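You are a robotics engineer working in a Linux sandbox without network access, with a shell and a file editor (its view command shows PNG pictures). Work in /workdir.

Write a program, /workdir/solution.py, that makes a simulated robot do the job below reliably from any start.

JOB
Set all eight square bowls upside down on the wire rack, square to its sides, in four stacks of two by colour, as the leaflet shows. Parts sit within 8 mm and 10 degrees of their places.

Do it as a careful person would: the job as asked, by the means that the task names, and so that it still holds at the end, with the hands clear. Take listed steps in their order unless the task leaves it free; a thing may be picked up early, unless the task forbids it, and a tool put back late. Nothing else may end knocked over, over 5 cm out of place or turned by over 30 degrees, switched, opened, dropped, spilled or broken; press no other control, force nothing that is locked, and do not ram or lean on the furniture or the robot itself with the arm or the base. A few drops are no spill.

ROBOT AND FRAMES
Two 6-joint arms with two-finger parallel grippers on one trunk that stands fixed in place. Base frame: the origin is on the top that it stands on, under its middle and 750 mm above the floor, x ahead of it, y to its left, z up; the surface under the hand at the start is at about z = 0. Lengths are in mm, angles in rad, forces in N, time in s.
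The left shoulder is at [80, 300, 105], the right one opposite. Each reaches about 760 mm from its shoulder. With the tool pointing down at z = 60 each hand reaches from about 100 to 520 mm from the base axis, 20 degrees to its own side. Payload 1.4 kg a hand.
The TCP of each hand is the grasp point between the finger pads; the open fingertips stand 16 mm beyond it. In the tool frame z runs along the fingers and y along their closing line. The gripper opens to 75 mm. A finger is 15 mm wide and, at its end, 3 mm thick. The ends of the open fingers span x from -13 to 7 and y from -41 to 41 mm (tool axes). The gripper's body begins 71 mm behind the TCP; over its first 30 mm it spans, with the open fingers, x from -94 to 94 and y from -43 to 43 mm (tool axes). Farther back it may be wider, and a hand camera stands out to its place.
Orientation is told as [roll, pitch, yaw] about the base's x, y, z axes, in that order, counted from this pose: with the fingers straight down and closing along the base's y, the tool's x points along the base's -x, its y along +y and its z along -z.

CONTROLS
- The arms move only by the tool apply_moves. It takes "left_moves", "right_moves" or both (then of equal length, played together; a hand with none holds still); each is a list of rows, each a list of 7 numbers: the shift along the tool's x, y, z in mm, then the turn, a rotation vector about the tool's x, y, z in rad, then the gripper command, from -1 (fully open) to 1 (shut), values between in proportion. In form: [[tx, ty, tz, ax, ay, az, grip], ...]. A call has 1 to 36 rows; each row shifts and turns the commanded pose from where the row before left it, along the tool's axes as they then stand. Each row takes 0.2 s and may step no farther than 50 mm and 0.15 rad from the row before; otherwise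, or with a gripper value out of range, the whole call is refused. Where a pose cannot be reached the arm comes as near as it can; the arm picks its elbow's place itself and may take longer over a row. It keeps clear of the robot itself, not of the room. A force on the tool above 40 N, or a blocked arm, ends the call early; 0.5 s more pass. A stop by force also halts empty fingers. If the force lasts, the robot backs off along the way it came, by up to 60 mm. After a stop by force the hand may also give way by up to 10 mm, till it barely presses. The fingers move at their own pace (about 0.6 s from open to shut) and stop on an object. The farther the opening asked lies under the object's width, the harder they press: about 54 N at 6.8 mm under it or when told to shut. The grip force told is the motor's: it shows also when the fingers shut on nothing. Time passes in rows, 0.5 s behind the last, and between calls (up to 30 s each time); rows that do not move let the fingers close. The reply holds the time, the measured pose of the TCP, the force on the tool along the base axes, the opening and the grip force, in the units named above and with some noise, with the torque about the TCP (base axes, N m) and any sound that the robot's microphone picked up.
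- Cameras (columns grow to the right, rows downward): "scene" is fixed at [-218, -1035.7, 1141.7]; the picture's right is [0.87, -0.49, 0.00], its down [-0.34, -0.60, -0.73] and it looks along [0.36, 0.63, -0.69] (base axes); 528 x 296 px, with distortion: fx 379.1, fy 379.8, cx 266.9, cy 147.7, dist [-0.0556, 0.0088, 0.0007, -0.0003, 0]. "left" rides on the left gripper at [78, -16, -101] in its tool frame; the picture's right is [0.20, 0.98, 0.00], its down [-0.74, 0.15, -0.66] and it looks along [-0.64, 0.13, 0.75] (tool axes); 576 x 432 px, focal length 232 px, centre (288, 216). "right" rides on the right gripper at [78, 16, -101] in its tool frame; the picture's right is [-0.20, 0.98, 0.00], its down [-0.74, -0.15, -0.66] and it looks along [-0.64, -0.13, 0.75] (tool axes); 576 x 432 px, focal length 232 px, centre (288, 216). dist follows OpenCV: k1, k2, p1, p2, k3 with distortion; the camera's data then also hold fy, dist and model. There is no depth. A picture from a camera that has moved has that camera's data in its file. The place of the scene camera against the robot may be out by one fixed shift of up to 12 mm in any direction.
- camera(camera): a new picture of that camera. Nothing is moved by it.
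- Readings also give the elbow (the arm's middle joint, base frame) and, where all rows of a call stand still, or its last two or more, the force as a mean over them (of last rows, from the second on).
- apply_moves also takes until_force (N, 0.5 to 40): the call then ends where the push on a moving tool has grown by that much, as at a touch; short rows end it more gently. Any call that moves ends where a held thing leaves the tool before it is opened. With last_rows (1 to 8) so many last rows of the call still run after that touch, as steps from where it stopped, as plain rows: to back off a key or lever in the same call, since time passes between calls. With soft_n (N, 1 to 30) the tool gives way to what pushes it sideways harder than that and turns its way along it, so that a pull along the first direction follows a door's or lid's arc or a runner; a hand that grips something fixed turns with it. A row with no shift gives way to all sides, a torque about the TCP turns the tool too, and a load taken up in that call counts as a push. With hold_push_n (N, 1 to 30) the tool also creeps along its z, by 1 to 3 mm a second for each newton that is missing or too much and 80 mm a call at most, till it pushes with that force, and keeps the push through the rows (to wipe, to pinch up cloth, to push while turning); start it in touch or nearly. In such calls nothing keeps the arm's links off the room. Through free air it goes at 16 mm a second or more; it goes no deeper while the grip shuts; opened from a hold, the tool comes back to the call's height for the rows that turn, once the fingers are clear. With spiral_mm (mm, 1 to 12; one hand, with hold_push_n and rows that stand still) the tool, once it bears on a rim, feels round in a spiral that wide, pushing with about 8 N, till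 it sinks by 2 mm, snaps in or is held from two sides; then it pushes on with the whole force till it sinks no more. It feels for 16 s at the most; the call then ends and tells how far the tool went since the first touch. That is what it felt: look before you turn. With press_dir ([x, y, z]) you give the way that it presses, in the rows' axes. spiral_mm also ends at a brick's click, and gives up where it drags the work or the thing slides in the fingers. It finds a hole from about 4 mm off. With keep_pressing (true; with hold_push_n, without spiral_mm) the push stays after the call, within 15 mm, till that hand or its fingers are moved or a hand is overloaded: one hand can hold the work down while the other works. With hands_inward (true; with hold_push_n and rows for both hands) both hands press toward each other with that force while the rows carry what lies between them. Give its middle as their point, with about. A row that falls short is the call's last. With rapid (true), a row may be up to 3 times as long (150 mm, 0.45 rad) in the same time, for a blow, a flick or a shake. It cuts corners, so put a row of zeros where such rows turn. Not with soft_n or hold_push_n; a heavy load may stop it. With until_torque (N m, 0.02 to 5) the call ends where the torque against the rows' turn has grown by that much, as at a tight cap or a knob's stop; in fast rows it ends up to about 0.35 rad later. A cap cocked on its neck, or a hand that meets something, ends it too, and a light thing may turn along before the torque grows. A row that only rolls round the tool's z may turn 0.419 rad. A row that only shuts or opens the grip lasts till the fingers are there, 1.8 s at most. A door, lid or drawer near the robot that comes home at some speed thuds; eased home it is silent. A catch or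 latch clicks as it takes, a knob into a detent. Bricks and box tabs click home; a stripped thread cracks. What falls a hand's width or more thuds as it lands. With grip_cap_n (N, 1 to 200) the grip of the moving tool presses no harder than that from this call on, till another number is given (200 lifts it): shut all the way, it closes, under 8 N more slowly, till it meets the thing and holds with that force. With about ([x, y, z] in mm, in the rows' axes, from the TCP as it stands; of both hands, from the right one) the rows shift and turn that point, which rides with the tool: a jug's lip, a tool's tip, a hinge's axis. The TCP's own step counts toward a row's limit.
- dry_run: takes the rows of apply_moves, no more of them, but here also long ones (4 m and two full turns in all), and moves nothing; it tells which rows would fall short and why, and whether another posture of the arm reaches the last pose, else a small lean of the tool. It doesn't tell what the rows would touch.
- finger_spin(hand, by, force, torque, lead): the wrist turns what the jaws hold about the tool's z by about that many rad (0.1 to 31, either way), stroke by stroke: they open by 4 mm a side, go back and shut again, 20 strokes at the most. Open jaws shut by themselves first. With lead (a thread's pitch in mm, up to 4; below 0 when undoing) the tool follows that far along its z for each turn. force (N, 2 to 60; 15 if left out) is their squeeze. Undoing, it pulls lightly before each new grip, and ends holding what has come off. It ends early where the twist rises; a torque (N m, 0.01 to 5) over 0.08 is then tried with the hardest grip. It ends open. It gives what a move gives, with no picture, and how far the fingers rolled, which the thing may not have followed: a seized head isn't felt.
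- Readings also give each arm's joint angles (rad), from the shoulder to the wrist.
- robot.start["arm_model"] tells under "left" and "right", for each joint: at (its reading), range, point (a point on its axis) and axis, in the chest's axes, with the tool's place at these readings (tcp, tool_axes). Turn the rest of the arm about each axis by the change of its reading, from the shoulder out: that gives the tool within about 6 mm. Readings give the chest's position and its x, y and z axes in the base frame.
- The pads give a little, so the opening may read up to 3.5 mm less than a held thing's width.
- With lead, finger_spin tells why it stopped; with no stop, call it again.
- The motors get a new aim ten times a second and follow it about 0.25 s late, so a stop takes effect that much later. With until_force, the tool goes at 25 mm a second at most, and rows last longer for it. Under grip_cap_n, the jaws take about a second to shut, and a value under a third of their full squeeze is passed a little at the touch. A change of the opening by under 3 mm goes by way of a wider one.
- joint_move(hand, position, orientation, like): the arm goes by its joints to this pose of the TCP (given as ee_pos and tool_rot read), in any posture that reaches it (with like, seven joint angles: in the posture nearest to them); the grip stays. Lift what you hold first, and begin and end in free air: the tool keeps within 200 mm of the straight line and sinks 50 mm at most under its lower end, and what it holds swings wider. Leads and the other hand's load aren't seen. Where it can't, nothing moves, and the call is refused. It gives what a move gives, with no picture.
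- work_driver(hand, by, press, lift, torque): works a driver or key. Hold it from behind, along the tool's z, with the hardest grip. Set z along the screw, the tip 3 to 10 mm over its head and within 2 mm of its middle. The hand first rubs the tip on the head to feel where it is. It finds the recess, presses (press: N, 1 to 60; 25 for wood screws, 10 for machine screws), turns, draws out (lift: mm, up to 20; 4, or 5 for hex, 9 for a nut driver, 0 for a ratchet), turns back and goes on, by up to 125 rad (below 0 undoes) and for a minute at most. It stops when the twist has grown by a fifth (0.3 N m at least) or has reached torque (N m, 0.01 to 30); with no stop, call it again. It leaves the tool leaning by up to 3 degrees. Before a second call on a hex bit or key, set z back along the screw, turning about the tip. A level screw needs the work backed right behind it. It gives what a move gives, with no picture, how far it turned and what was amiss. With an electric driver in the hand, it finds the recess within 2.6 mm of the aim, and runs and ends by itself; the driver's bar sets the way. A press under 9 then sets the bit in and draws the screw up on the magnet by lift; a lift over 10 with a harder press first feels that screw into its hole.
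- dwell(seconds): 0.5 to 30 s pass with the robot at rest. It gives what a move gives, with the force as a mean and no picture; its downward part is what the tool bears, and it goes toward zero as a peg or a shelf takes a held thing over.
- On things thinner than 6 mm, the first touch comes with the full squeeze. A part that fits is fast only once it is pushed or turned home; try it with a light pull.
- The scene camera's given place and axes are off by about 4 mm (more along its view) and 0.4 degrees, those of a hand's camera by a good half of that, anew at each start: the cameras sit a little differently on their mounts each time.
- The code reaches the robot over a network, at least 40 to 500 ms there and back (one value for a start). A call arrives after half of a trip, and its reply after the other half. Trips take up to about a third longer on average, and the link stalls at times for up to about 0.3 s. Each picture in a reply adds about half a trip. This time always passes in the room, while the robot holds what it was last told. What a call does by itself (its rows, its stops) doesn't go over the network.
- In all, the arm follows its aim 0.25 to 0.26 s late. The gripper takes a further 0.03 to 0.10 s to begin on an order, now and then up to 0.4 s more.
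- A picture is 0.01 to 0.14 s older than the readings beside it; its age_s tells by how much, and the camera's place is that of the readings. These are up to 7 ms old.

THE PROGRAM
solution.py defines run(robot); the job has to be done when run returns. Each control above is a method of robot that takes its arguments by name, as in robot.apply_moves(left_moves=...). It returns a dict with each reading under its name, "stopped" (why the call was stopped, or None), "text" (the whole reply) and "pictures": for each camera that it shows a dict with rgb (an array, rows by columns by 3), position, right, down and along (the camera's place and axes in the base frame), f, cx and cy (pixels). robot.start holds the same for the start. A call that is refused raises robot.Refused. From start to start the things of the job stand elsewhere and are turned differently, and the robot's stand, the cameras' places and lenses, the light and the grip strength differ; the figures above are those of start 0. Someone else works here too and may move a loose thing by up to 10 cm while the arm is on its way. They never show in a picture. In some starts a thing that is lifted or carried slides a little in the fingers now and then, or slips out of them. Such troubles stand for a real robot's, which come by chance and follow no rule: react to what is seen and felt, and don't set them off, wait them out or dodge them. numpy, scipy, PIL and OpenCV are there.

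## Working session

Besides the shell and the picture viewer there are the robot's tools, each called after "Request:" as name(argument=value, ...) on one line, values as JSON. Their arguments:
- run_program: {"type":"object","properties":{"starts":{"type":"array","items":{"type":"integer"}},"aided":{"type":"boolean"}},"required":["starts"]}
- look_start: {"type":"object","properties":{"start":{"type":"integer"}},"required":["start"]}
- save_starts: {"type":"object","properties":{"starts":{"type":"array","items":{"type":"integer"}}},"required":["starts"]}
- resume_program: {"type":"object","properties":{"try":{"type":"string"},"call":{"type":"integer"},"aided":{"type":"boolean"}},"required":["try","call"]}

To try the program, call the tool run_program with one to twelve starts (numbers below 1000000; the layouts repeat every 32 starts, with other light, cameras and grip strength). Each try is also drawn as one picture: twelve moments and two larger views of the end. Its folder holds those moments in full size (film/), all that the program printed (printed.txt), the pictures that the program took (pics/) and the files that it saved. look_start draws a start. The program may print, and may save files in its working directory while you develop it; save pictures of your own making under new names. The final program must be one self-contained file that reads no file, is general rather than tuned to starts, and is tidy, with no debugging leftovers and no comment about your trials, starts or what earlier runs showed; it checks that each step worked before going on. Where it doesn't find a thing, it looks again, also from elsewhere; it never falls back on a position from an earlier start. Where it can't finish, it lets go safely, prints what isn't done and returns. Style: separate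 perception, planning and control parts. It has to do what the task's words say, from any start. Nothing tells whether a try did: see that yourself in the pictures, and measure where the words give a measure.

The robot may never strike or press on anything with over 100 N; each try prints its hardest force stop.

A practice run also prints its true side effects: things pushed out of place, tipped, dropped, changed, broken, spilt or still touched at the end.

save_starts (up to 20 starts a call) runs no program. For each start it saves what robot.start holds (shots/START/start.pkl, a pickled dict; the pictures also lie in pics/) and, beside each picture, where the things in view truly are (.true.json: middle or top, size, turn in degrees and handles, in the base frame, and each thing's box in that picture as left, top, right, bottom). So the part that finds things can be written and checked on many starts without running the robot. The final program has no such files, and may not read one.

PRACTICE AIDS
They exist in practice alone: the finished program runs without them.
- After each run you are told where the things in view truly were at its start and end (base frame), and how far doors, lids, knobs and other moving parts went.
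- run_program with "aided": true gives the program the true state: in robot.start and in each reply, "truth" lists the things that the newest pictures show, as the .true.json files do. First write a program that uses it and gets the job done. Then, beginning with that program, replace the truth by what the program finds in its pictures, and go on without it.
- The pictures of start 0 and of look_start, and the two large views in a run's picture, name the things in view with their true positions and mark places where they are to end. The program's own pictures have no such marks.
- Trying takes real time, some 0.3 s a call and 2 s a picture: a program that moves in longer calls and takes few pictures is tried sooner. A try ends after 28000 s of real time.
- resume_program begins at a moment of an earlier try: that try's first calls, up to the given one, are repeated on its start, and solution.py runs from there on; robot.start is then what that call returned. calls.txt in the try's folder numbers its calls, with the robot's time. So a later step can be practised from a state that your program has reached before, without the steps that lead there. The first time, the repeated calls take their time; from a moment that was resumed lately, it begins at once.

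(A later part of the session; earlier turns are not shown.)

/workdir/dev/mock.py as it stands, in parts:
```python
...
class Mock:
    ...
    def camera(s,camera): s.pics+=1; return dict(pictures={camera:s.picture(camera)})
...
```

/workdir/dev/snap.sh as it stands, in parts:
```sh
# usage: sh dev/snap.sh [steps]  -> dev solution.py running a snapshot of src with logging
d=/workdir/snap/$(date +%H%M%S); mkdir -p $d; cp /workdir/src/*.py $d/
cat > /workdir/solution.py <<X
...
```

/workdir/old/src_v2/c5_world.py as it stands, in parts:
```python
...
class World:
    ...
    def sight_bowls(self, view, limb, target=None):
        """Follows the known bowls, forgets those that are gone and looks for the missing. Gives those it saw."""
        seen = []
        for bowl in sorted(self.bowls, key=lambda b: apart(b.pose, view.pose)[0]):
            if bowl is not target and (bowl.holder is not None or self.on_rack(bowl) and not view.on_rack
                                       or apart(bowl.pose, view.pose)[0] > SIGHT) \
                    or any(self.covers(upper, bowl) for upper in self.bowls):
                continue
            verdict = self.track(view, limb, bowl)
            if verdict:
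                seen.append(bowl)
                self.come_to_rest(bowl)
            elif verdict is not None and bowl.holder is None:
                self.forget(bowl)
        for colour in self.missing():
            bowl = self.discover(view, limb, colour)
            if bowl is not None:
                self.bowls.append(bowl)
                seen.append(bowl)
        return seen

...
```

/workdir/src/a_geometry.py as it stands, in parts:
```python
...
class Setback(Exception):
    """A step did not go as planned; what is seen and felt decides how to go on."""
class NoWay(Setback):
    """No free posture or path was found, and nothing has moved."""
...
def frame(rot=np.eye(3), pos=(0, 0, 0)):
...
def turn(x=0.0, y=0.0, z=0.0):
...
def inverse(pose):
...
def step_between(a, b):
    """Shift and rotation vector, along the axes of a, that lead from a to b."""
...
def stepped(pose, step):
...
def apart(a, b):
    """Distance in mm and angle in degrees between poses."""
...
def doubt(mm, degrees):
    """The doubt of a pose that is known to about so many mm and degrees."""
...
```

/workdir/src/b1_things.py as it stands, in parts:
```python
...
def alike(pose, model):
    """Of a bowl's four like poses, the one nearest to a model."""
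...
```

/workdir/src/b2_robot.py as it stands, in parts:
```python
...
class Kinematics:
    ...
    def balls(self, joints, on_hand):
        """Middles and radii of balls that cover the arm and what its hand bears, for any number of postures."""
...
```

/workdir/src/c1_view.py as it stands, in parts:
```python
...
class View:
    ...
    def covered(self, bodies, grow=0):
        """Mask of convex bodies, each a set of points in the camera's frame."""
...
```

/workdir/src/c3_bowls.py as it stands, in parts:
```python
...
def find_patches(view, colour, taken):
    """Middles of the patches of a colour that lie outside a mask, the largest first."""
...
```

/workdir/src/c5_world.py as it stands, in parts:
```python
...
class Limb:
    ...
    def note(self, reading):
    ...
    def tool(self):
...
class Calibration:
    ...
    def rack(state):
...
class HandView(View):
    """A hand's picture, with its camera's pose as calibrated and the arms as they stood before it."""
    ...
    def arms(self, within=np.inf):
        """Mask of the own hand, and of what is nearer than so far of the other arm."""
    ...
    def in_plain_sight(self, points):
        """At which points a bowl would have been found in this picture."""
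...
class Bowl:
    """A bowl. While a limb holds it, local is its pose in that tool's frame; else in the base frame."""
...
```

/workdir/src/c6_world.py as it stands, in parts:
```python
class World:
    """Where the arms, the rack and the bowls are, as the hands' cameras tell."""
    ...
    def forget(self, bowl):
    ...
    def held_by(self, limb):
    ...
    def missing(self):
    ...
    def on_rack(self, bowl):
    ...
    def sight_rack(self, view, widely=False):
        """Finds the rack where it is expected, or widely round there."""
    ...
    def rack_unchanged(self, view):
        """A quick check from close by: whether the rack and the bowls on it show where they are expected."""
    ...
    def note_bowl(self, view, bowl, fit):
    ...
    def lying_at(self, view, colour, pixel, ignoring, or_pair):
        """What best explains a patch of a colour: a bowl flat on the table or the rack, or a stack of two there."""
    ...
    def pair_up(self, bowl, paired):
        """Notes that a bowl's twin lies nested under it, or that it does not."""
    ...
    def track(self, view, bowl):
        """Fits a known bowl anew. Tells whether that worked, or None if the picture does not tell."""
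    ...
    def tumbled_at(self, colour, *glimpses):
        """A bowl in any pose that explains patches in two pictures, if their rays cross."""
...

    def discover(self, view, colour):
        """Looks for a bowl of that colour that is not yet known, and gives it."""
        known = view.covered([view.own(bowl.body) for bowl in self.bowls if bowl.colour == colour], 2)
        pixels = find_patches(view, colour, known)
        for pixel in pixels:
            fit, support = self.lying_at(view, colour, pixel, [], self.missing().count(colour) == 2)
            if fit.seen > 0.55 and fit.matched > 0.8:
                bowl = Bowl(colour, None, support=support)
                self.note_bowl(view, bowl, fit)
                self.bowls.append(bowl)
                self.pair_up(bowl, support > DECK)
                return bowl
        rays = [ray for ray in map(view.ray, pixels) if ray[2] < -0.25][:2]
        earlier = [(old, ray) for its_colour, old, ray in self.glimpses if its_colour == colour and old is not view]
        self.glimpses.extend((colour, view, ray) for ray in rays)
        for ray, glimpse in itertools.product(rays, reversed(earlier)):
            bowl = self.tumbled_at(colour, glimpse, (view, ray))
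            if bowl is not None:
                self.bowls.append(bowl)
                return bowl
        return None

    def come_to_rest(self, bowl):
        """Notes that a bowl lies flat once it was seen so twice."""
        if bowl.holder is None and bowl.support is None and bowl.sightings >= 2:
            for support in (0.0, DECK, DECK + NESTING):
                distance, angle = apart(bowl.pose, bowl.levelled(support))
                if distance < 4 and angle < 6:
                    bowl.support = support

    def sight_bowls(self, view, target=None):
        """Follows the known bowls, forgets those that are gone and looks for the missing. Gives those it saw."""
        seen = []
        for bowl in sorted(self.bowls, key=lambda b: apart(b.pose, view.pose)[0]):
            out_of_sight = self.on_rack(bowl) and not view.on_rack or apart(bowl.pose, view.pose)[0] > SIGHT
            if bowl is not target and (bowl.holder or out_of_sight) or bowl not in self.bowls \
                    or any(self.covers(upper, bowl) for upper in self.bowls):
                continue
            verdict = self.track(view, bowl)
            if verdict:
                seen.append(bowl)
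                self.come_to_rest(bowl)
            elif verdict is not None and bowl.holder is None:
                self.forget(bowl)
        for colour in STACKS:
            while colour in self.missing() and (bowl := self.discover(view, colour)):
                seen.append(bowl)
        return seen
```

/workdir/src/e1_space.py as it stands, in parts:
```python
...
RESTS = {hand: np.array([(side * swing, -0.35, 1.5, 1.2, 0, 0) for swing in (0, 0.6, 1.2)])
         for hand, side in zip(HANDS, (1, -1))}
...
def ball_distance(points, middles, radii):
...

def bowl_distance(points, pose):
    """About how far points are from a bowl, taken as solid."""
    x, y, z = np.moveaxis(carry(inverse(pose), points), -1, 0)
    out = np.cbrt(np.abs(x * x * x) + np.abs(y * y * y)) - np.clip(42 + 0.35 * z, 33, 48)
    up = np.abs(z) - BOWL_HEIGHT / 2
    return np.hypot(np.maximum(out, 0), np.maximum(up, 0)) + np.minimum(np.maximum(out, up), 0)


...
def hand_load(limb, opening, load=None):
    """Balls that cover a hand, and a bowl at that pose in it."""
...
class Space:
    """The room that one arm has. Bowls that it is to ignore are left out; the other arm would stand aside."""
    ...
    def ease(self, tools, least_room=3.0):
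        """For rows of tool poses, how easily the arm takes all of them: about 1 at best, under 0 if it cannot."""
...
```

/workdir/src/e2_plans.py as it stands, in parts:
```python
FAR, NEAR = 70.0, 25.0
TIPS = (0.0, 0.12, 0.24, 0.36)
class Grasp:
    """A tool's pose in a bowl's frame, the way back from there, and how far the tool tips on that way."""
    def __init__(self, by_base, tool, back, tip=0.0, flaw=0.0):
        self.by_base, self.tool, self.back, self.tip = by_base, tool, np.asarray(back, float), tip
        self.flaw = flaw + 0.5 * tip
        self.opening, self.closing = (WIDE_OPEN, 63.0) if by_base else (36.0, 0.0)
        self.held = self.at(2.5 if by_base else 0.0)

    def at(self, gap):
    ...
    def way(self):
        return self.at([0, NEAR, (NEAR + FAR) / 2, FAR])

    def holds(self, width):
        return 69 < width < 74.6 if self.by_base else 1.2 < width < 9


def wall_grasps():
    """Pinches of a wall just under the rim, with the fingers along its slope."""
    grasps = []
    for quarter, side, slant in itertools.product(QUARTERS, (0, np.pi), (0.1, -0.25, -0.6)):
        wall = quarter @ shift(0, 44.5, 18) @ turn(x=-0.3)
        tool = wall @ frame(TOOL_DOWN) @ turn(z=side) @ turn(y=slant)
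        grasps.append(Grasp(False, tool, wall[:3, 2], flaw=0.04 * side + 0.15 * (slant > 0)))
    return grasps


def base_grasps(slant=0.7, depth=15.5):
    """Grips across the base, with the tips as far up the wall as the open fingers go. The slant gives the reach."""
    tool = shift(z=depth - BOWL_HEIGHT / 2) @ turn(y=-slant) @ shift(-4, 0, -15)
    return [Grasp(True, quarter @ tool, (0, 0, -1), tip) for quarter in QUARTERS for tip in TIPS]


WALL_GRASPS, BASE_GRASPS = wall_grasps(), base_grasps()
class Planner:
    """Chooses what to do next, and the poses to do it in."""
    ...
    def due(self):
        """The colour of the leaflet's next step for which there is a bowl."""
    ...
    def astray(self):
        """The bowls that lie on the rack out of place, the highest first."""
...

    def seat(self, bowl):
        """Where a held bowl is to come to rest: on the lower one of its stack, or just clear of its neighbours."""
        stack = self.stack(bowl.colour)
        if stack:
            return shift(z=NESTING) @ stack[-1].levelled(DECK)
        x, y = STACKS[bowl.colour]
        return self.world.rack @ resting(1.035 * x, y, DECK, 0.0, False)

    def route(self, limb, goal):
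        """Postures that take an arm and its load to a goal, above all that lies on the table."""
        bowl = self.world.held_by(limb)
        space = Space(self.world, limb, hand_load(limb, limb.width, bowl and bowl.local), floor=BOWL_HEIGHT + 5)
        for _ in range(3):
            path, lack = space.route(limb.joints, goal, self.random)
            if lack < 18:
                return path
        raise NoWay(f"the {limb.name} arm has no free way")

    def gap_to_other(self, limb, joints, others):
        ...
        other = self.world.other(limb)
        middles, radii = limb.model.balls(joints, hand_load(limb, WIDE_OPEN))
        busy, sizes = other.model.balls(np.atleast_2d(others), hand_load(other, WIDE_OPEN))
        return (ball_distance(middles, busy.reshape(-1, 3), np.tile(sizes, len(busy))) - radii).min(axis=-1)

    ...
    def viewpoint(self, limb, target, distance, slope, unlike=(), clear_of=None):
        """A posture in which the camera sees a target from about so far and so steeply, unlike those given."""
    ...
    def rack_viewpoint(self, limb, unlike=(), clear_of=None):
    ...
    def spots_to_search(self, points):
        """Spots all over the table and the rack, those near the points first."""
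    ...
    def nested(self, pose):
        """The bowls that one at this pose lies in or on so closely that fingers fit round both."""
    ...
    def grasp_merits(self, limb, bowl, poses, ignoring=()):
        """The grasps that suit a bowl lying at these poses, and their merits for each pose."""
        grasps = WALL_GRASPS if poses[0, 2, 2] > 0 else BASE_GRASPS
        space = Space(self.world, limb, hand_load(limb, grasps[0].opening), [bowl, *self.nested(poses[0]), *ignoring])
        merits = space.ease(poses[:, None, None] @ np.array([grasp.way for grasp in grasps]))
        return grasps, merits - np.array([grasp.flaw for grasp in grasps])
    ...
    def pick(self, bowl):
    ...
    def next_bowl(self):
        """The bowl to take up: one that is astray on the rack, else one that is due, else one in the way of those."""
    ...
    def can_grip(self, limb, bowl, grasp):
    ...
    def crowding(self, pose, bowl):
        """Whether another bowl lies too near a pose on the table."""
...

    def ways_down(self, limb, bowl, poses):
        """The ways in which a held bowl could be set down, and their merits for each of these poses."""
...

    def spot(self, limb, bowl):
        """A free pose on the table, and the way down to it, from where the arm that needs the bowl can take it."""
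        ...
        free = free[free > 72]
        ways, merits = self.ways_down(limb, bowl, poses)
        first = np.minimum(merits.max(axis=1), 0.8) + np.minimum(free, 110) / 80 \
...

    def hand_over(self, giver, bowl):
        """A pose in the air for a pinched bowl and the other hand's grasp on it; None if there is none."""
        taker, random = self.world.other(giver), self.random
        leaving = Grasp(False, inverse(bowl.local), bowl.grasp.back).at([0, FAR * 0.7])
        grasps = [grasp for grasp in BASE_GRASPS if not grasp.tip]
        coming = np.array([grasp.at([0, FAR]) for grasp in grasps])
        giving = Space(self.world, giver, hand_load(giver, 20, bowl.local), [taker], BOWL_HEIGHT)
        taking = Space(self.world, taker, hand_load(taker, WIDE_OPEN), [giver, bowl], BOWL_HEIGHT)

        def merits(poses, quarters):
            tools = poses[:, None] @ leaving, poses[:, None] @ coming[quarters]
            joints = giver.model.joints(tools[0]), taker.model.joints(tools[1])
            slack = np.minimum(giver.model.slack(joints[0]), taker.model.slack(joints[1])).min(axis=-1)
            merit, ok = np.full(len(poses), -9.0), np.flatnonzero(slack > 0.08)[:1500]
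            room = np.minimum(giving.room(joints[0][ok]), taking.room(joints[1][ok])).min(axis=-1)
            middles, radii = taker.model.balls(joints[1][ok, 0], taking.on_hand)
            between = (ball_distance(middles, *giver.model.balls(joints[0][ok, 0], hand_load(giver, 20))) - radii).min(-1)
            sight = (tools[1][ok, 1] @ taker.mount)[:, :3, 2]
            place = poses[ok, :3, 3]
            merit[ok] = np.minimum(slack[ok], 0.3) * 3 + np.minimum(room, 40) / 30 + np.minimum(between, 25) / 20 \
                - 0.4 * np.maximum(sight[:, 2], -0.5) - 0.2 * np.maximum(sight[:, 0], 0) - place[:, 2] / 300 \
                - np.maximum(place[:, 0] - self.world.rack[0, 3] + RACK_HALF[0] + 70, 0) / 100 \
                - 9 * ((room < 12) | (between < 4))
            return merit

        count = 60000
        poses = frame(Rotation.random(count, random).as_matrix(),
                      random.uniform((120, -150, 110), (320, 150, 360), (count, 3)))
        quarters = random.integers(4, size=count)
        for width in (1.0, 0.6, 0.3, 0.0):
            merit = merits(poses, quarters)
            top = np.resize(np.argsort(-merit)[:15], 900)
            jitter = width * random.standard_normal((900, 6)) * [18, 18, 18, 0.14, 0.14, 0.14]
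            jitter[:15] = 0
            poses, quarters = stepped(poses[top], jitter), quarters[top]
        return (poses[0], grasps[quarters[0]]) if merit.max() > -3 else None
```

```bash
cd /workdir; python - <<'X'
def sub(f,a,b,n=1):
    s=open('/workdir/src/'+f).read(); assert s.count(a)>=1,(f,a); open('/workdir/src/'+f,'w').write(s.replace(a,b,n))
def cut(f,a,b,new):
    s=open('/workdir/src/'+f).read(); i=s.index(a); j=s.index(b,i) if b else len(s); open('/workdir/src/'+f,'w').write(s[:i]+new+s[j:])
sub('c6_world.py','''        for colour in STACKS:
            while colour in self.missing() and (bowl := self.discover(view, colour)):
''','''        for colour in self.missing():
            if colour in self.missing() and (bowl := self.discover(view, colour)):
''')
cut('c6_world.py','    def discover(self','    def come_to_rest','''    def candidates(self, view, colour):
        """Bowls that would explain the patches of a colour which no known bowl explains."""
        known = view.covered([view.own(bowl.body) for bowl in self.bowls if bowl.colour == colour], 2)
        pixels = find_patches(view, colour, known)
        for pixel in pixels:
            fit, support = self.lying_at(view, colour, pixel, [], self.missing().count(colour) == 2)
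            if fit.seen > 0.55 and fit.matched > 0.8:
                bowl = Bowl(colour, None, support=support)
                self.note_bowl(view, bowl, fit)
                yield bowl
        rays = [ray for ray in map(view.ray, pixels) if ray[2] < -0.25][:2]
        earlier = [(old, ray) for its_colour, old, ray in self.glimpses if its_colour == colour]
        if not any(old is view for old, _ in earlier):
            self.glimpses.extend((colour, view, ray) for ray in rays)
            for ray, glimpse in itertools.product(rays, reversed(earlier)):
                yield self.tumbled_at(colour, glimpse, (view, ray))

    def discover(self, view, colour):
        """Looks for a bowl of that colour that is not yet known, and gives it."""
        for bowl in filter(None, self.candidates(view, colour)):
            if all(np.linalg.norm(bowl.middle - other.middle) > 0.7 * NESTING for other in self.bowls):
                self.bowls.append(bowl)
                if bowl.support == DECK + NESTING:
                    self.pair_up(bowl, True)
                return bowl
        return None

''')
f='e2_plans.py'
sub(f,'FAR, NEAR = 70.0, 25.0','FAR, CLEAR, NEAR = 70.0, 45.0, 25.0')
sub(f,'''        self.opening, self.closing = (WIDE_OPEN, 63.0) if by_base else (36.0, 0.0)
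        self.held = self.at(2.5 if by_base else 0.0)
''','''        self.opening, self.closing = (WIDE_OPEN, 67.0) if by_base else (36.0, 0.0)
        self.held = self.at(3.5 if by_base else 0.0)
''')
sub(f,'''        return self.at([0, NEAR, (NEAR + FAR) / 2, FAR])

    def holds(self, width):
        return 69 < width < 74.6 if self.by_base else 1.2 < width < 9
''','''        return self.at([0, NEAR, CLEAR, FAR])

    def holds(self, width):
        return 69 < width < 74.6 if self.by_base else 1.2 < width < 9

    def firm(self, width):
        """The base tapers, so the wider a grip on it, the farther it can slide."""
        return self.holds(width) and (width > 72.6 or not self.by_base)
''')
sub(f,'slant=0.7, depth=15.5','slant=0.7, depth=16.5')
sub(f,'''    def route(self, limb, goal):
        """Postures that take an arm and its load to a goal, above all that lies on the table."""''','''    def route(self, limb, start, goal):
        """Postures that take an arm and its load to a goal, above all that lies on the table."""''')
sub(f,'space.route(limb.joints, goal, self.random)','space.route(start, goal, self.random)')
sub(f,'''        grasps = WALL_GRASPS if poses[0, 2, 2] > 0 else BASE_GRASPS
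''','''        grasps = WALL_GRASPS if poses[0, 2, 2] > -0.2 else BASE_GRASPS
''')
cut(f,'    def ways_down(','    def spot(','''    def ways_down(self, limb, grasp, poses):
        """The ways in which a bowl held so could be set down, and their merits for each of these poses."""
        ways = [Grasp(grasp.by_base, grasp.tool, (0, 0, np.sign(poses[0, 2, 2])), tip) for tip in TIPS]
        ignoring = [self.world.other(limb), self.world.held_by(self.world.other(limb)), *self.nested(poses[0])]
        space = Space(self.world, limb, hand_load(limb, grasp.opening), ignoring)
        merits = space.ease(poses[:, None, None] @ np.array([way.way for way in ways]), 0.0)
        return ways, merits - np.array([way.flaw for way in ways])

    def way_to_seat(self, limb, bowl, grasp):
        """The seat, turned as suits the hand, and the way down to it."""
        seats = self.seat(bowl) @ QUARTERS
        ways, merits = self.ways_down(limb, grasp, seats)
        if merits.max() < -1:
            raise NoWay(f"the {limb.name} hand cannot reach the {bowl.colour} stack")
        seat, way = np.unravel_index(merits.argmax(), merits.shape)
        return seats[seat], ways[way]

''')
sub(f,'ways, merits = self.ways_down(limb, bowl, poses)','ways, merits = self.ways_down(limb, as_held(bowl), poses)')
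sub(f,'def wall_grasps():','''def as_held(bowl, way=None):
    """The grasp as it is now seen on a held bowl, with its own or another's way back."""
    way = way or bowl.grasp
    return Grasp(bowl.grasp.by_base, inverse(bowl.local), way.back, way.tip)


def wall_grasps():''')
cut(f,'    def hand_over(self',None,'''    def hand_over(self, giver, bowl):
        """A pose in the air for a pinched bowl, a short way from its seat, and the other hand's grasp on it."""
        taker, random = self.world.other(giver), self.random
        grasps = [grasp for grasp in BASE_GRASPS if not grasp.tip]
        seat, way = self.way_to_seat(taker, bowl, Grasp(True, grasps[0].held, grasps[0].back))
        hovering = taker.model.joints(seat @ way.at(FAR))
        stations = np.array([[*grasp.at([0, FAR]), frame(pos=-CLEAR * bowl.grasp.back) @ grasp.held] for grasp in grasps])
        giving = Space(self.world, giver, hand_load(giver, 20, bowl.local), [taker], BOWL_HEIGHT)
        taking = Space(self.world, taker, hand_load(taker, WIDE_OPEN), [giver, bowl], BOWL_HEIGHT)
        laden = hand_load(taker, WIDE_OPEN, inverse(way.tool))

        def merits(poses, quarters):
            tools = poses[:, None] @ stations[quarters]
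            pinching, reaching = giver.model.joints(poses @ inverse(bowl.local)), taker.model.joints(tools)
            slack = np.minimum(giver.model.slack(pinching), taker.model.slack(reaching).min(axis=-1))
            merit, ok = np.full(len(poses), -99.0), np.flatnonzero(slack > 0.08)[:1000]
            pinching, reaching, place = pinching[ok], reaching[ok], poses[ok, :3, 3]
            transit = np.linspace(reaching[:, 2], hovering, 5, axis=1)
            room = np.minimum(giving.room(pinching), taking.room(reaching).min(axis=-1))
            body = giver.model.balls(pinching, hand_load(giver, bowl.grasp.opening))
            between = gap_between(taker.model.balls(reaching[:, 0], taking.on_hand), body)
            passing = np.min([gap_between(taker.model.balls(transit[:, k], laden), body) for k in (1, 2, 4)], axis=0)
            sight = (tools[ok, 1] @ taker.mount)[:, :3, 2]
            merit[ok] = np.minimum(slack[ok], 0.25) * 4 + np.minimum(room, 35) / 25 + np.minimum(between, 20) / 15 \\
                + np.minimum(passing, 25) / 25 - efforts(taker.model.pose(transit)).sum(axis=-1) / 10 \\
                - 0.4 * np.maximum(sight[:, 2], -0.5) - 0.2 * np.maximum(sight[:, 0], 0) - place[:, 2] / 300 \\
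                - np.maximum(place[:, 0] - self.world.rack[0, 3] + RACK_HALF[0] + 70, 0) / 100 \\
                - 20 * ((room < 12) | (between < 4))
            return merit

        count = 40000
        poses = frame(Rotation.random(count, random).as_matrix(),
                      random.uniform((120, -170, 110), (320, 170, 380), (count, 3)))
        quarters = random.integers(4, size=count)
        for width in (1.0, 0.7, 0.5, 0.3, 0.0):
            merit = merits(poses, quarters)
            top = np.resize(np.argsort(-merit)[:15], 600)
            jitter = width * random.standard_normal((600, 6)) * [18, 18, 18, 0.14, 0.14, 0.14]
            jitter[:15] = 0
            poses, quarters = stepped(poses[top], jitter), quarters[top]
        if merit.max() < -10:
            raise NoWay(f"the hands cannot pass the {bowl.colour} bowl between them")
        return poses[0], grasps[quarters[0]]
''')
sub('e1_space.py','def bowl_distance(','''def gap_between(balls, others):
    """The least distance between two sets of middles and radii."""
    return (ball_distance(balls[0], *others) - balls[1]).min(axis=-1)


def efforts(poses):
    """The lengths of the steps along tool poses, in rows at an easy pace."""
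    distances, angles = apart(poses[..., :-1, :, :], poses[..., 1:, :, :])
    return np.maximum(distances / 36, angles / 6.3)


def bowl_distance(''')
sub(f,'''        middles, radii = limb.model.balls(joints, hand_load(limb, WIDE_OPEN))
''','''        balls = limb.model.balls(joints, hand_load(limb, WIDE_OPEN))
''')
sub(f,"return (ball_distance(middles, busy.reshape(-1, 3), np.tile(sizes, len(busy))) - radii).min(axis=-1)","return gap_between(balls, (busy.reshape(-1, 3), np.tile(sizes, len(busy))))")
X
cat > src/g1_arm.py <<'X'
# ----------------------------------------------------------------------------
# Control
# ----------------------------------------------------------------------------

SLOW, BRISK = 0.4, 1.5


class Arm:
    """Moves one arm. The command leads the joints by their sag and play, so that they arrive in spite of both."""

    PLAY = np.array([3, 4, 8, 7, 5, 4]) * 1e-3
    SPEEDING_UP = 0.45

    def __init__(self, robot, world, limb):
        self.robot, self.world, self.limb = robot, world, limb
        self.command, self.sag = None, np.zeros(6)
        self.opening = WIDE_OPEN

    def call(self, control, **arguments):
        try:
            reply = getattr(self.robot, control)(**arguments)
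        except self.robot.Refused as refusal:
            self.command = None
            raise Setback(f"a move of the {self.limb.name} arm was refused: {refusal}") from None
        for limb in self.world.limbs.values():
            limb.note(reply)
        if reply["stopped"] or "out of reach" in reply["text"]:
            self.command = None
        if reply["stopped"]:
            raise Setback(f"the {self.limb.name} arm was stopped: {reply['stopped']}")

    def take_stock(self):
        """Rows count from the commanded pose. If that is not known, a move to where the hand is sets it."""
        if self.command is not None:
            return
        joints = self.limb.joints
        pose = self.limb.told.pose(joints)
        rot = pose[:3, :3] @ TOOL_DOWN
        yaw = np.arctan2(rot[1, 0], rot[0, 0])
        rest = turn(z=-yaw)[:3, :3] @ rot
        angles = [np.arctan2(-rest[1, 2], rest[1, 1]), np.arctan2(-rest[2, 0], rest[0, 0]), yaw]
        try:
            self.call("joint_move", hand=self.limb.name, position=pose[:3, 3].tolist(),
                      orientation=[float(angle) for angle in angles], like=self.limb.angles)
        except Setback as setback:
            print(setback)
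        self.command = joints

    def play(self, commands):
        """Commands postures one by one, each a row."""
        told = self.limb.told
        commands = np.clip(commands, told.low + 0.005, told.high - 0.005)
        grip = 1 - 2 * self.opening / WIDE_OPEN
        for part in np.array_split(commands, (len(commands) + 35) // 36):
            self.take_stock()
            poses = told.pose(np.vstack([self.command, part]))
            rows = [step.tolist() + [grip] for step in step_between(poses[:-1], poses[1:])]
            self.command = part[-1]
            self.call("apply_moves", **{self.limb.name + "_moves": rows}, rapid=bool(efforts(poses).max() > 1.3))
            if np.abs(part[-1] - self.limb.joints).max() > 0.15:
                self.command = None
                raise Setback(f"the {self.limb.name} arm did not follow")

    def steer(self, postures):
        """Brings the joints to postures, each a row, and learns how they sag there."""
        self.take_stock()
        commands, heading, idle = [], np.zeros(6), self.command - self.limb.joints
        for posture, change in zip(postures, np.diff(np.vstack([self.limb.joints, postures]), axis=0)):
            heading = np.where(np.abs(change) > 3e-4, np.sign(change), heading)
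            commands.append(posture + np.where(heading == 0, idle, self.sag + self.PLAY * heading))
        self.play(commands)
        if self.command is not None:
            sag = np.clip(self.command - self.limb.joints - self.PLAY * heading, -0.03, 0.03)
            self.sag = np.where(heading == 0, self.sag, sag)

    def follow(self, path, paces=BRISK):
        """Moves through postures, to each at its pace, easing in and out."""
        self.take_stock()
        path = np.vstack([self.limb.joints, path])
        fine = np.vstack([np.linspace(a, b, 6, endpoint=False) for a, b in zip(path, path[1:])] + [path[-1]])
        lengths = efforts(self.limb.told.pose(fine)) + 1e-6
        marks = np.r_[0, np.cumsum(lengths)]
        limits = np.r_[0, np.repeat(np.broadcast_to(paces, len(path) - 1), 6)[:-1], 0]
        speeds = np.sqrt((limits ** 2 + 2 * self.SPEEDING_UP * np.abs(marks[:, None] - marks)).min(axis=1))
        times = np.r_[0, np.cumsum(2 * lengths / (speeds[1:] + speeds[:-1]))]
        ticks = np.linspace(0, times[-1], int(times[-1]) + 2)[1:]
        self.steer(np.array([np.interp(ticks, times, joint) for joint in fine.T]).T)

    def line(self, goals):
        """Postures that take the tool along straight lines."""
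        shares = np.linspace(0, 1, 7)[1:, None]
        lines = [stepped(a, shares * step_between(a, b)) for a, b in zip((self.limb.tool, *goals), goals)]
        path = self.limb.model.joints(np.concatenate(lines))
        if np.isnan(path).any() or self.limb.model.slack(path[-1]) < -0.02:
            raise Setback(f"the {self.limb.name} arm cannot reach that far")
        return path

    def glide(self, *goals):
        self.follow(self.line(goals), SLOW)

    def settle(self, goal, within, tries=3):
        """Works the tool up to a pose near by."""
        for _ in range(tries):
            distance, angle = apart(self.limb.tool, goal)
            if distance > within or angle > within:
                self.steer(self.limb.model.joints(goal)[None])

    def grip(self, opening):
        if opening != self.opening:
            self.take_stock()
            self.opening = opening
            self.play([self.command])
X
cat > src/g2_job.py <<'X'
class Job:
    """Does the job step by step, each chosen from what is known of the world at that moment."""

    MOST_STEPS = 120

    def __init__(self, robot):
        self.robot = robot
        self.world = World(robot.start)
        self.planner = Planner(self.world)
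        self.limbs = list(self.world.limbs.values())
        self.arms = {limb: Arm(robot, self.world, limb) for limb in self.limbs}
        self.grasps, self.ways_out = {}, {}
        self.search_from = [limb.tool[:3, 3] for limb in self.limbs]
        self.inspected = False

    def way_out(self, limb):
        """What is left of the straight way by which a hand leaves a tight place."""
        way = self.ways_out[limb]
        passed = len(way) > 1 and apart(limb.tool, way[-1])[0] < apart(way[0], way[-1])[0]
        return way[1:] if passed else way

    def back_out(self, limb):
        way = self.way_out(limb)
        del self.ways_out[limb]
        self.arms[limb].glide(*way)

    def travel(self, limb, joints):
        arm = self.arms[limb]
        if limb in self.ways_out:
            leaving = arm.line(self.way_out(limb))
            route = self.planner.route(limb, leaving[-1], joints)
            del self.ways_out[limb]
            arm.follow(np.vstack([leaving, route]), np.repeat([1.5 * SLOW, BRISK], [len(leaving), len(route)]))
        elif np.abs(joints - limb.joints).max() > 0.03:
            arm.follow(self.planner.route(limb, limb.joints, joints))

    def come_near(self, limb, pose, grasp):
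        """Goes to where the last, straight stretch to a bowl's pose begins."""
        self.travel(limb, limb.model.joints(pose @ grasp.at(FAR)))
        self.ways_out[limb] = list(pose @ grasp.at([NEAR, FAR]))

    def make_room(self, limb, tools=None):
        """Folds the other arm away, clear of these poses of the tool."""
        other = self.world.other(limb)
        postures = limb.joints if tools is None else np.vstack([limb.joints, limb.model.joints(tools)])
        self.travel(other, self.planner.rest(other, postures))

    def view(self, limb):
        return HandView(self.robot.camera(camera=limb.name)["pictures"][limb.name], limb, self.world.other(limb))

    def look(self, limb, bowl=None):
        """Takes a picture, and tells whether a bowl was found in it."""
        return bowl in self.world.sight_bowls(self.view(limb), bowl)

    def watch(self, limb, unlike=(), clear_of=None):
        """Finds the rack and what is on it, from another place if the first does not show it."""
        unlike = list(unlike)
        for _ in range(4):
            self.travel(limb, self.planner.rack_viewpoint(limb, unlike, clear_of))
            view = self.view(limb)
            if self.world.sight_rack(view) or self.world.sight_rack(view, widely=True):
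                self.world.sight_bowls(view)
                return
            unlike.append(limb.joints)
        raise Setback("the rack is not to be seen")

    def calibrate(self):
        """Lets each hand see the rack in several postures."""
        for limb in self.limbs:
            self.arms[limb].follow(RESTS[limb.name][:1])
        for limb in self.limbs:
            postures = []
            self.make_room(limb)
            for _ in range(4):
                self.watch(limb, unlike=postures)
                postures.append(limb.joints)

    def inspect(self):
        """Looks at the rack with both hands, the one that is farther ahead first."""
        for limb in sorted(self.limbs, key=lambda limb: -limb.tool[0, 3]):
            self.watch(limb)
        self.inspected = True

    def search(self):
        """Looks the table over, from where the missing bowls are likeliest outward."""
        world, postures = self.world, []
        for _ in range(2):
            spots = self.planner.spots_to_search(self.search_from)
            while len(spots) and world.missing():
                limb = world.limbs["left" if spots[0, 1] > 0 else "right"]
                self.make_room(limb)
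                try:
                    self.travel(limb, self.planner.viewpoint(limb, spots[0], 340, 1.05, postures))
                except NoWay:
                    spots = spots[1:]
                    continue
                postures.append(limb.joints)
                view = self.view(limb)
                if spots[0, 2] > DECK:
                    world.sight_rack(view)
                world.sight_bowls(view)
                spots = spots[1:][~view.in_plain_sight(spots[1:])]
        self.search_from = []

    def approach(self, limb, bowl, grasp):
        """Brings the open fingers round a bowl, looking twice on the way. Gives the bowl's pose."""
        arm, pose = self.arms[limb], bowl.pose
        arm.grip(grasp.opening)
        self.come_near(limb, pose, grasp)
        for gap, leeway in ((NEAR, 16), (0.0, 7)):
            if not self.look(limb, bowl):
                bowl.misses += 1
                if bowl.misses > 2 and bowl.holder is None and bowl in self.world.bowls:
                    self.world.forget(bowl)
                raise Setback(f"the {bowl.colour} bowl is not seen where it was")
            planned, pose = pose, alike(bowl.pose, pose)
            if max(apart(pose, planned)) > leeway:
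                raise Setback(f"the {bowl.colour} bowl lies elsewhere than planned")
            self.ways_out[limb][0] = pose @ grasp.at(NEAR)
            arm.glide(pose @ grasp.at(gap))
            if gap or not grasp.by_base:
                arm.settle(pose @ grasp.at(gap), 2.0)
        return pose

    def grip(self, limb, bowl, grasp):
        """Closes the fingers on a bowl; a grip on the base that feels shallow is taken again, deeper."""
        arm = self.arms[limb]
        bowl.tried.append(grasp)
        pose = self.approach(limb, bowl, grasp)
        self.grasps[limb] = grasp
        for deeper in (2.5, 5.0, None):
            arm.grip(grasp.closing)
            if grasp.firm(limb.width) or not deeper and grasp.holds(limb.width - 2.5):
                bowl.local, bowl.holder, bowl.grasp = inverse(grasp.held), limb, grasp
                bowl.support, bowl.placed, bowl.tried, bowl.misses = None, False, [], 0
                return pose
            arm.grip(grasp.opening)
            if not (grasp.by_base and deeper):
                break
            arm.glide(pose @ grasp.at(-deeper))
        raise Setback(f"the fingers found no hold on the {bowl.colour} bowl")

    def check_hold(self, limb, bowl, view=None):
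        """Feels and sees how a bowl sits in the fingers."""
        if not bowl.grasp.holds(limb.width):
            raise Setback(f"the {bowl.colour} bowl has slipped")
        self.world.track(view or self.view(limb), bowl)

    def take(self, bowl):
        """Takes up a bowl that lies on the table or on the rack."""
        limb, grasp = self.planner.pick(bowl)
        self.make_room(limb, bowl.pose @ grasp.way)
        self.inspected = self.inspected and not self.world.on_rack(bowl)
        self.grip(limb, bowl, grasp)
        self.back_out(limb)
        self.check_hold(limb, bowl)

    def hand_over(self, giver, bowl, pose, grasp):
        """Turns a pinched bowl's base to the other hand, which takes it and draws it off the opened fingers."""
        taker, pinch = self.world.other(giver), bowl.grasp
        self.make_room(giver, pose @ inverse(bowl.local))
        self.travel(giver, giver.model.joints(pose @ inverse(bowl.local)))
        self.check_hold(giver, bowl)
        if not self.planner.can_grip(taker, bowl, grasp):
            bowl.tried.append(grasp)
            raise Setback(f"the {bowl.colour} bowl has slid in the fingers")
        pose = self.grip(taker, bowl, grasp)
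        self.ways_out[taker] = [pose @ frame(pos=-CLEAR * pinch.back) @ grasp.held]
        self.arms[giver].grip(pinch.opening)

    def let_go(self, limb, bowl, pose):
        """Opens the fingers on a bowl that is just above that pose, and draws them back."""
        bowl.local, bowl.doubt, bowl.holder, bowl.sightings = pose, doubt(3, 4), None, 0
        self.arms[limb].grip(bowl.grasp.opening)
        self.back_out(limb)

    def set_down(self, limb, bowl):
        """Sets a held bowl on the table, for the hand that needs it."""
        pose, way = self.planner.spot(limb, bowl)
        self.make_room(limb, pose @ way.way)
        self.come_near(limb, pose, way)
        view = self.view(limb)
        self.check_hold(limb, bowl, view)
        self.world.sight_bowls(view)
        if self.planner.crowding(pose, bowl):
            raise Setback("something is in the way on the table")
        self.arms[limb].glide(*pose @ as_held(bowl, way).at([NEAR, 3.0]))
        self.let_go(limb, bowl, pose)
        bowl.support = 0.0
        self.look(limb, bowl)

    def stack(self, limb, bowl, seat, way):
        """Sets a bowl that is held by its base on its place. That grip is slight, so this is done without delay."""
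        arm = self.arms[limb]
        self.inspected = False
        self.come_near(limb, seat, way)
        view = self.view(limb)
        self.check_hold(limb, bowl, view)
        if not self.world.rack_unchanged(view):
            self.watch(self.world.other(limb), clear_of=limb.joints)
        planned, seat, way = seat @ way.tool, alike(self.planner.seat(bowl), seat), as_held(bowl, way)
        if not self.planner.is_next(bowl) or max(apart(planned, seat @ way.tool)) > 16:
            raise Setback(f"the {bowl.colour} bowl or what is on the rack has shifted")
        self.ways_out[limb][0] = seat @ way.at(NEAR)
        goal = seat @ way.at(9.0 if self.planner.stack(bowl.colour) else 4.0)
        arm.glide(seat @ way.at(CLEAR), goal)
        arm.settle(goal, 2.5, tries=2)
        self.let_go(limb, bowl, seat)
        self.inspect()

    def pass_on(self, bowl):
        """Takes a held bowl to its place if it can go there now, else to the table."""
        planner, placer = self.planner, self.planner.placer(bowl)
        if planner.is_next(bowl) and bowl.grasp.by_base == (bowl.holder is placer) and len(bowl.tried) < 3:
            try:
                if bowl.holder is not placer:
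                    self.hand_over(bowl.holder, bowl, *planner.hand_over(bowl.holder, bowl))
                return self.stack(placer, bowl, *planner.way_to_seat(placer, bowl, as_held(bowl)))
            except NoWay as setback:
                print(setback)
                self.recover()
        return self.set_down(bowl.holder, bowl)

    def step(self):
        """Does what is next; tells whether there was anything."""
        world, planner = self.world, self.planner
        held = [bowl for bowl in world.bowls if bowl.holder is not None]
        self.search_from += world.lost
        world.lost = []
        if held:
            self.pass_on(held[0])
        elif not self.inspected:
            self.inspect()
        elif world.missing() and self.search_from:
            self.search()
        elif planner.astray() or planner.due():
            self.take(planner.next_bowl())
        else:
            return False
        return True

    def recover(self):
        """After a setback: notes what has dropped, and gets the hands out of tight places."""
        for limb, grasp in self.grasps.items():
            bowl = self.world.held_by(limb)
            if bowl is not None and not grasp.holds(limb.width):
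                print(f"the {bowl.colour} bowl has left the fingers")
                self.world.forget(bowl)
                self.inspected = False
            if self.world.held_by(limb) is None:
                self.arms[limb].grip(grasp.opening)
        for limb in list(self.ways_out):
            self.back_out(limb)

    def attempt(self, action):
        """Does something and recovers if it fails; gives its result, or True after a setback."""
        try:
            return action()
        except Setback as setback:
            print(setback)
        for _ in range(3):
            try:
                self.recover()
                break
            except Setback as setback:
                print(setback)
        return True

    def finish(self):
        for bowl in self.world.bowls:
            if bowl.holder is not None:
                self.attempt(lambda: self.set_down(bowl.holder, bowl))
        for limb in self.limbs:
            self.attempt(lambda: self.make_room(limb))
        undone = ORDER if self.world.rack is None else self.planner.undone()
        for colour, layer in undone:
            print(f"not done: the {('lower', 'upper')[layer]} {colour} bowl is not in its place")
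        if not undone:
            print("all eight bowls are in their places")

    def run(self):
        for _ in range(3):
            if not self.attempt(self.calibrate):
                self.inspected = True
                break
        for _ in range(self.MOST_STEPS):
            if self.world.rack is None or not self.attempt(self.step):
                break
        self.finish()


def run(robot):
    Job(robot).run()
X
python - <<'X'
def sub(f,a,b,n=1):
    s=open('/workdir/src/'+f).read(); assert s.count(a)>=1,(f,a); open('/workdir/src/'+f,'w').write(s.replace(a,b,n))
sub('e2_plans.py','''    def seat(self, bowl):''','''    def is_next(self, bowl):
        return self.due() == bowl.colour and not self.astray()

    def seat(self, bowl):''')
X
```

```text
(no output)
```

```bash
cd /workdir; ls; wc -l src/*.py dev/*.py
```

```text
dev
old
pics
runs
shots
snap
solution.py
src
start0
    86 src/a_geometry.py
    52 src/b1_things.py
   133 src/b2_robot.py
   119 src/c1_view.py
    38 src/c2_fingers.py
    82 src/c3_bowls.py
   107 src/c4_rack.py
   138 src/c5_world.py
   270 src/c6_world.py
   128 src/e1_space.py
   292 src/e2_plans.py
   112 src/g1_arm.py
   293 src/g2_job.py
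    27 dev/data.py
    60 dev/drive.py
    13 dev/evalfit.py
    24 dev/exp_hold.py
    56 dev/exp_off.py
     8 dev/fake.py
    64 dev/fit_finger.py
    18 dev/holds.py
    14 dev/jumps.py
    52 dev/kin.py
    27 dev/lib.py
   120 dev/mock.py
    15 dev/mont.py
    38 dev/rack_ba.py
    24 dev/rackfit.py
    35 dev/rec.py
    30 dev/search_ho.py
     8 dev/see.py
    50 dev/shape_ba.py
    39 dev/simple.py
  2572 total
```

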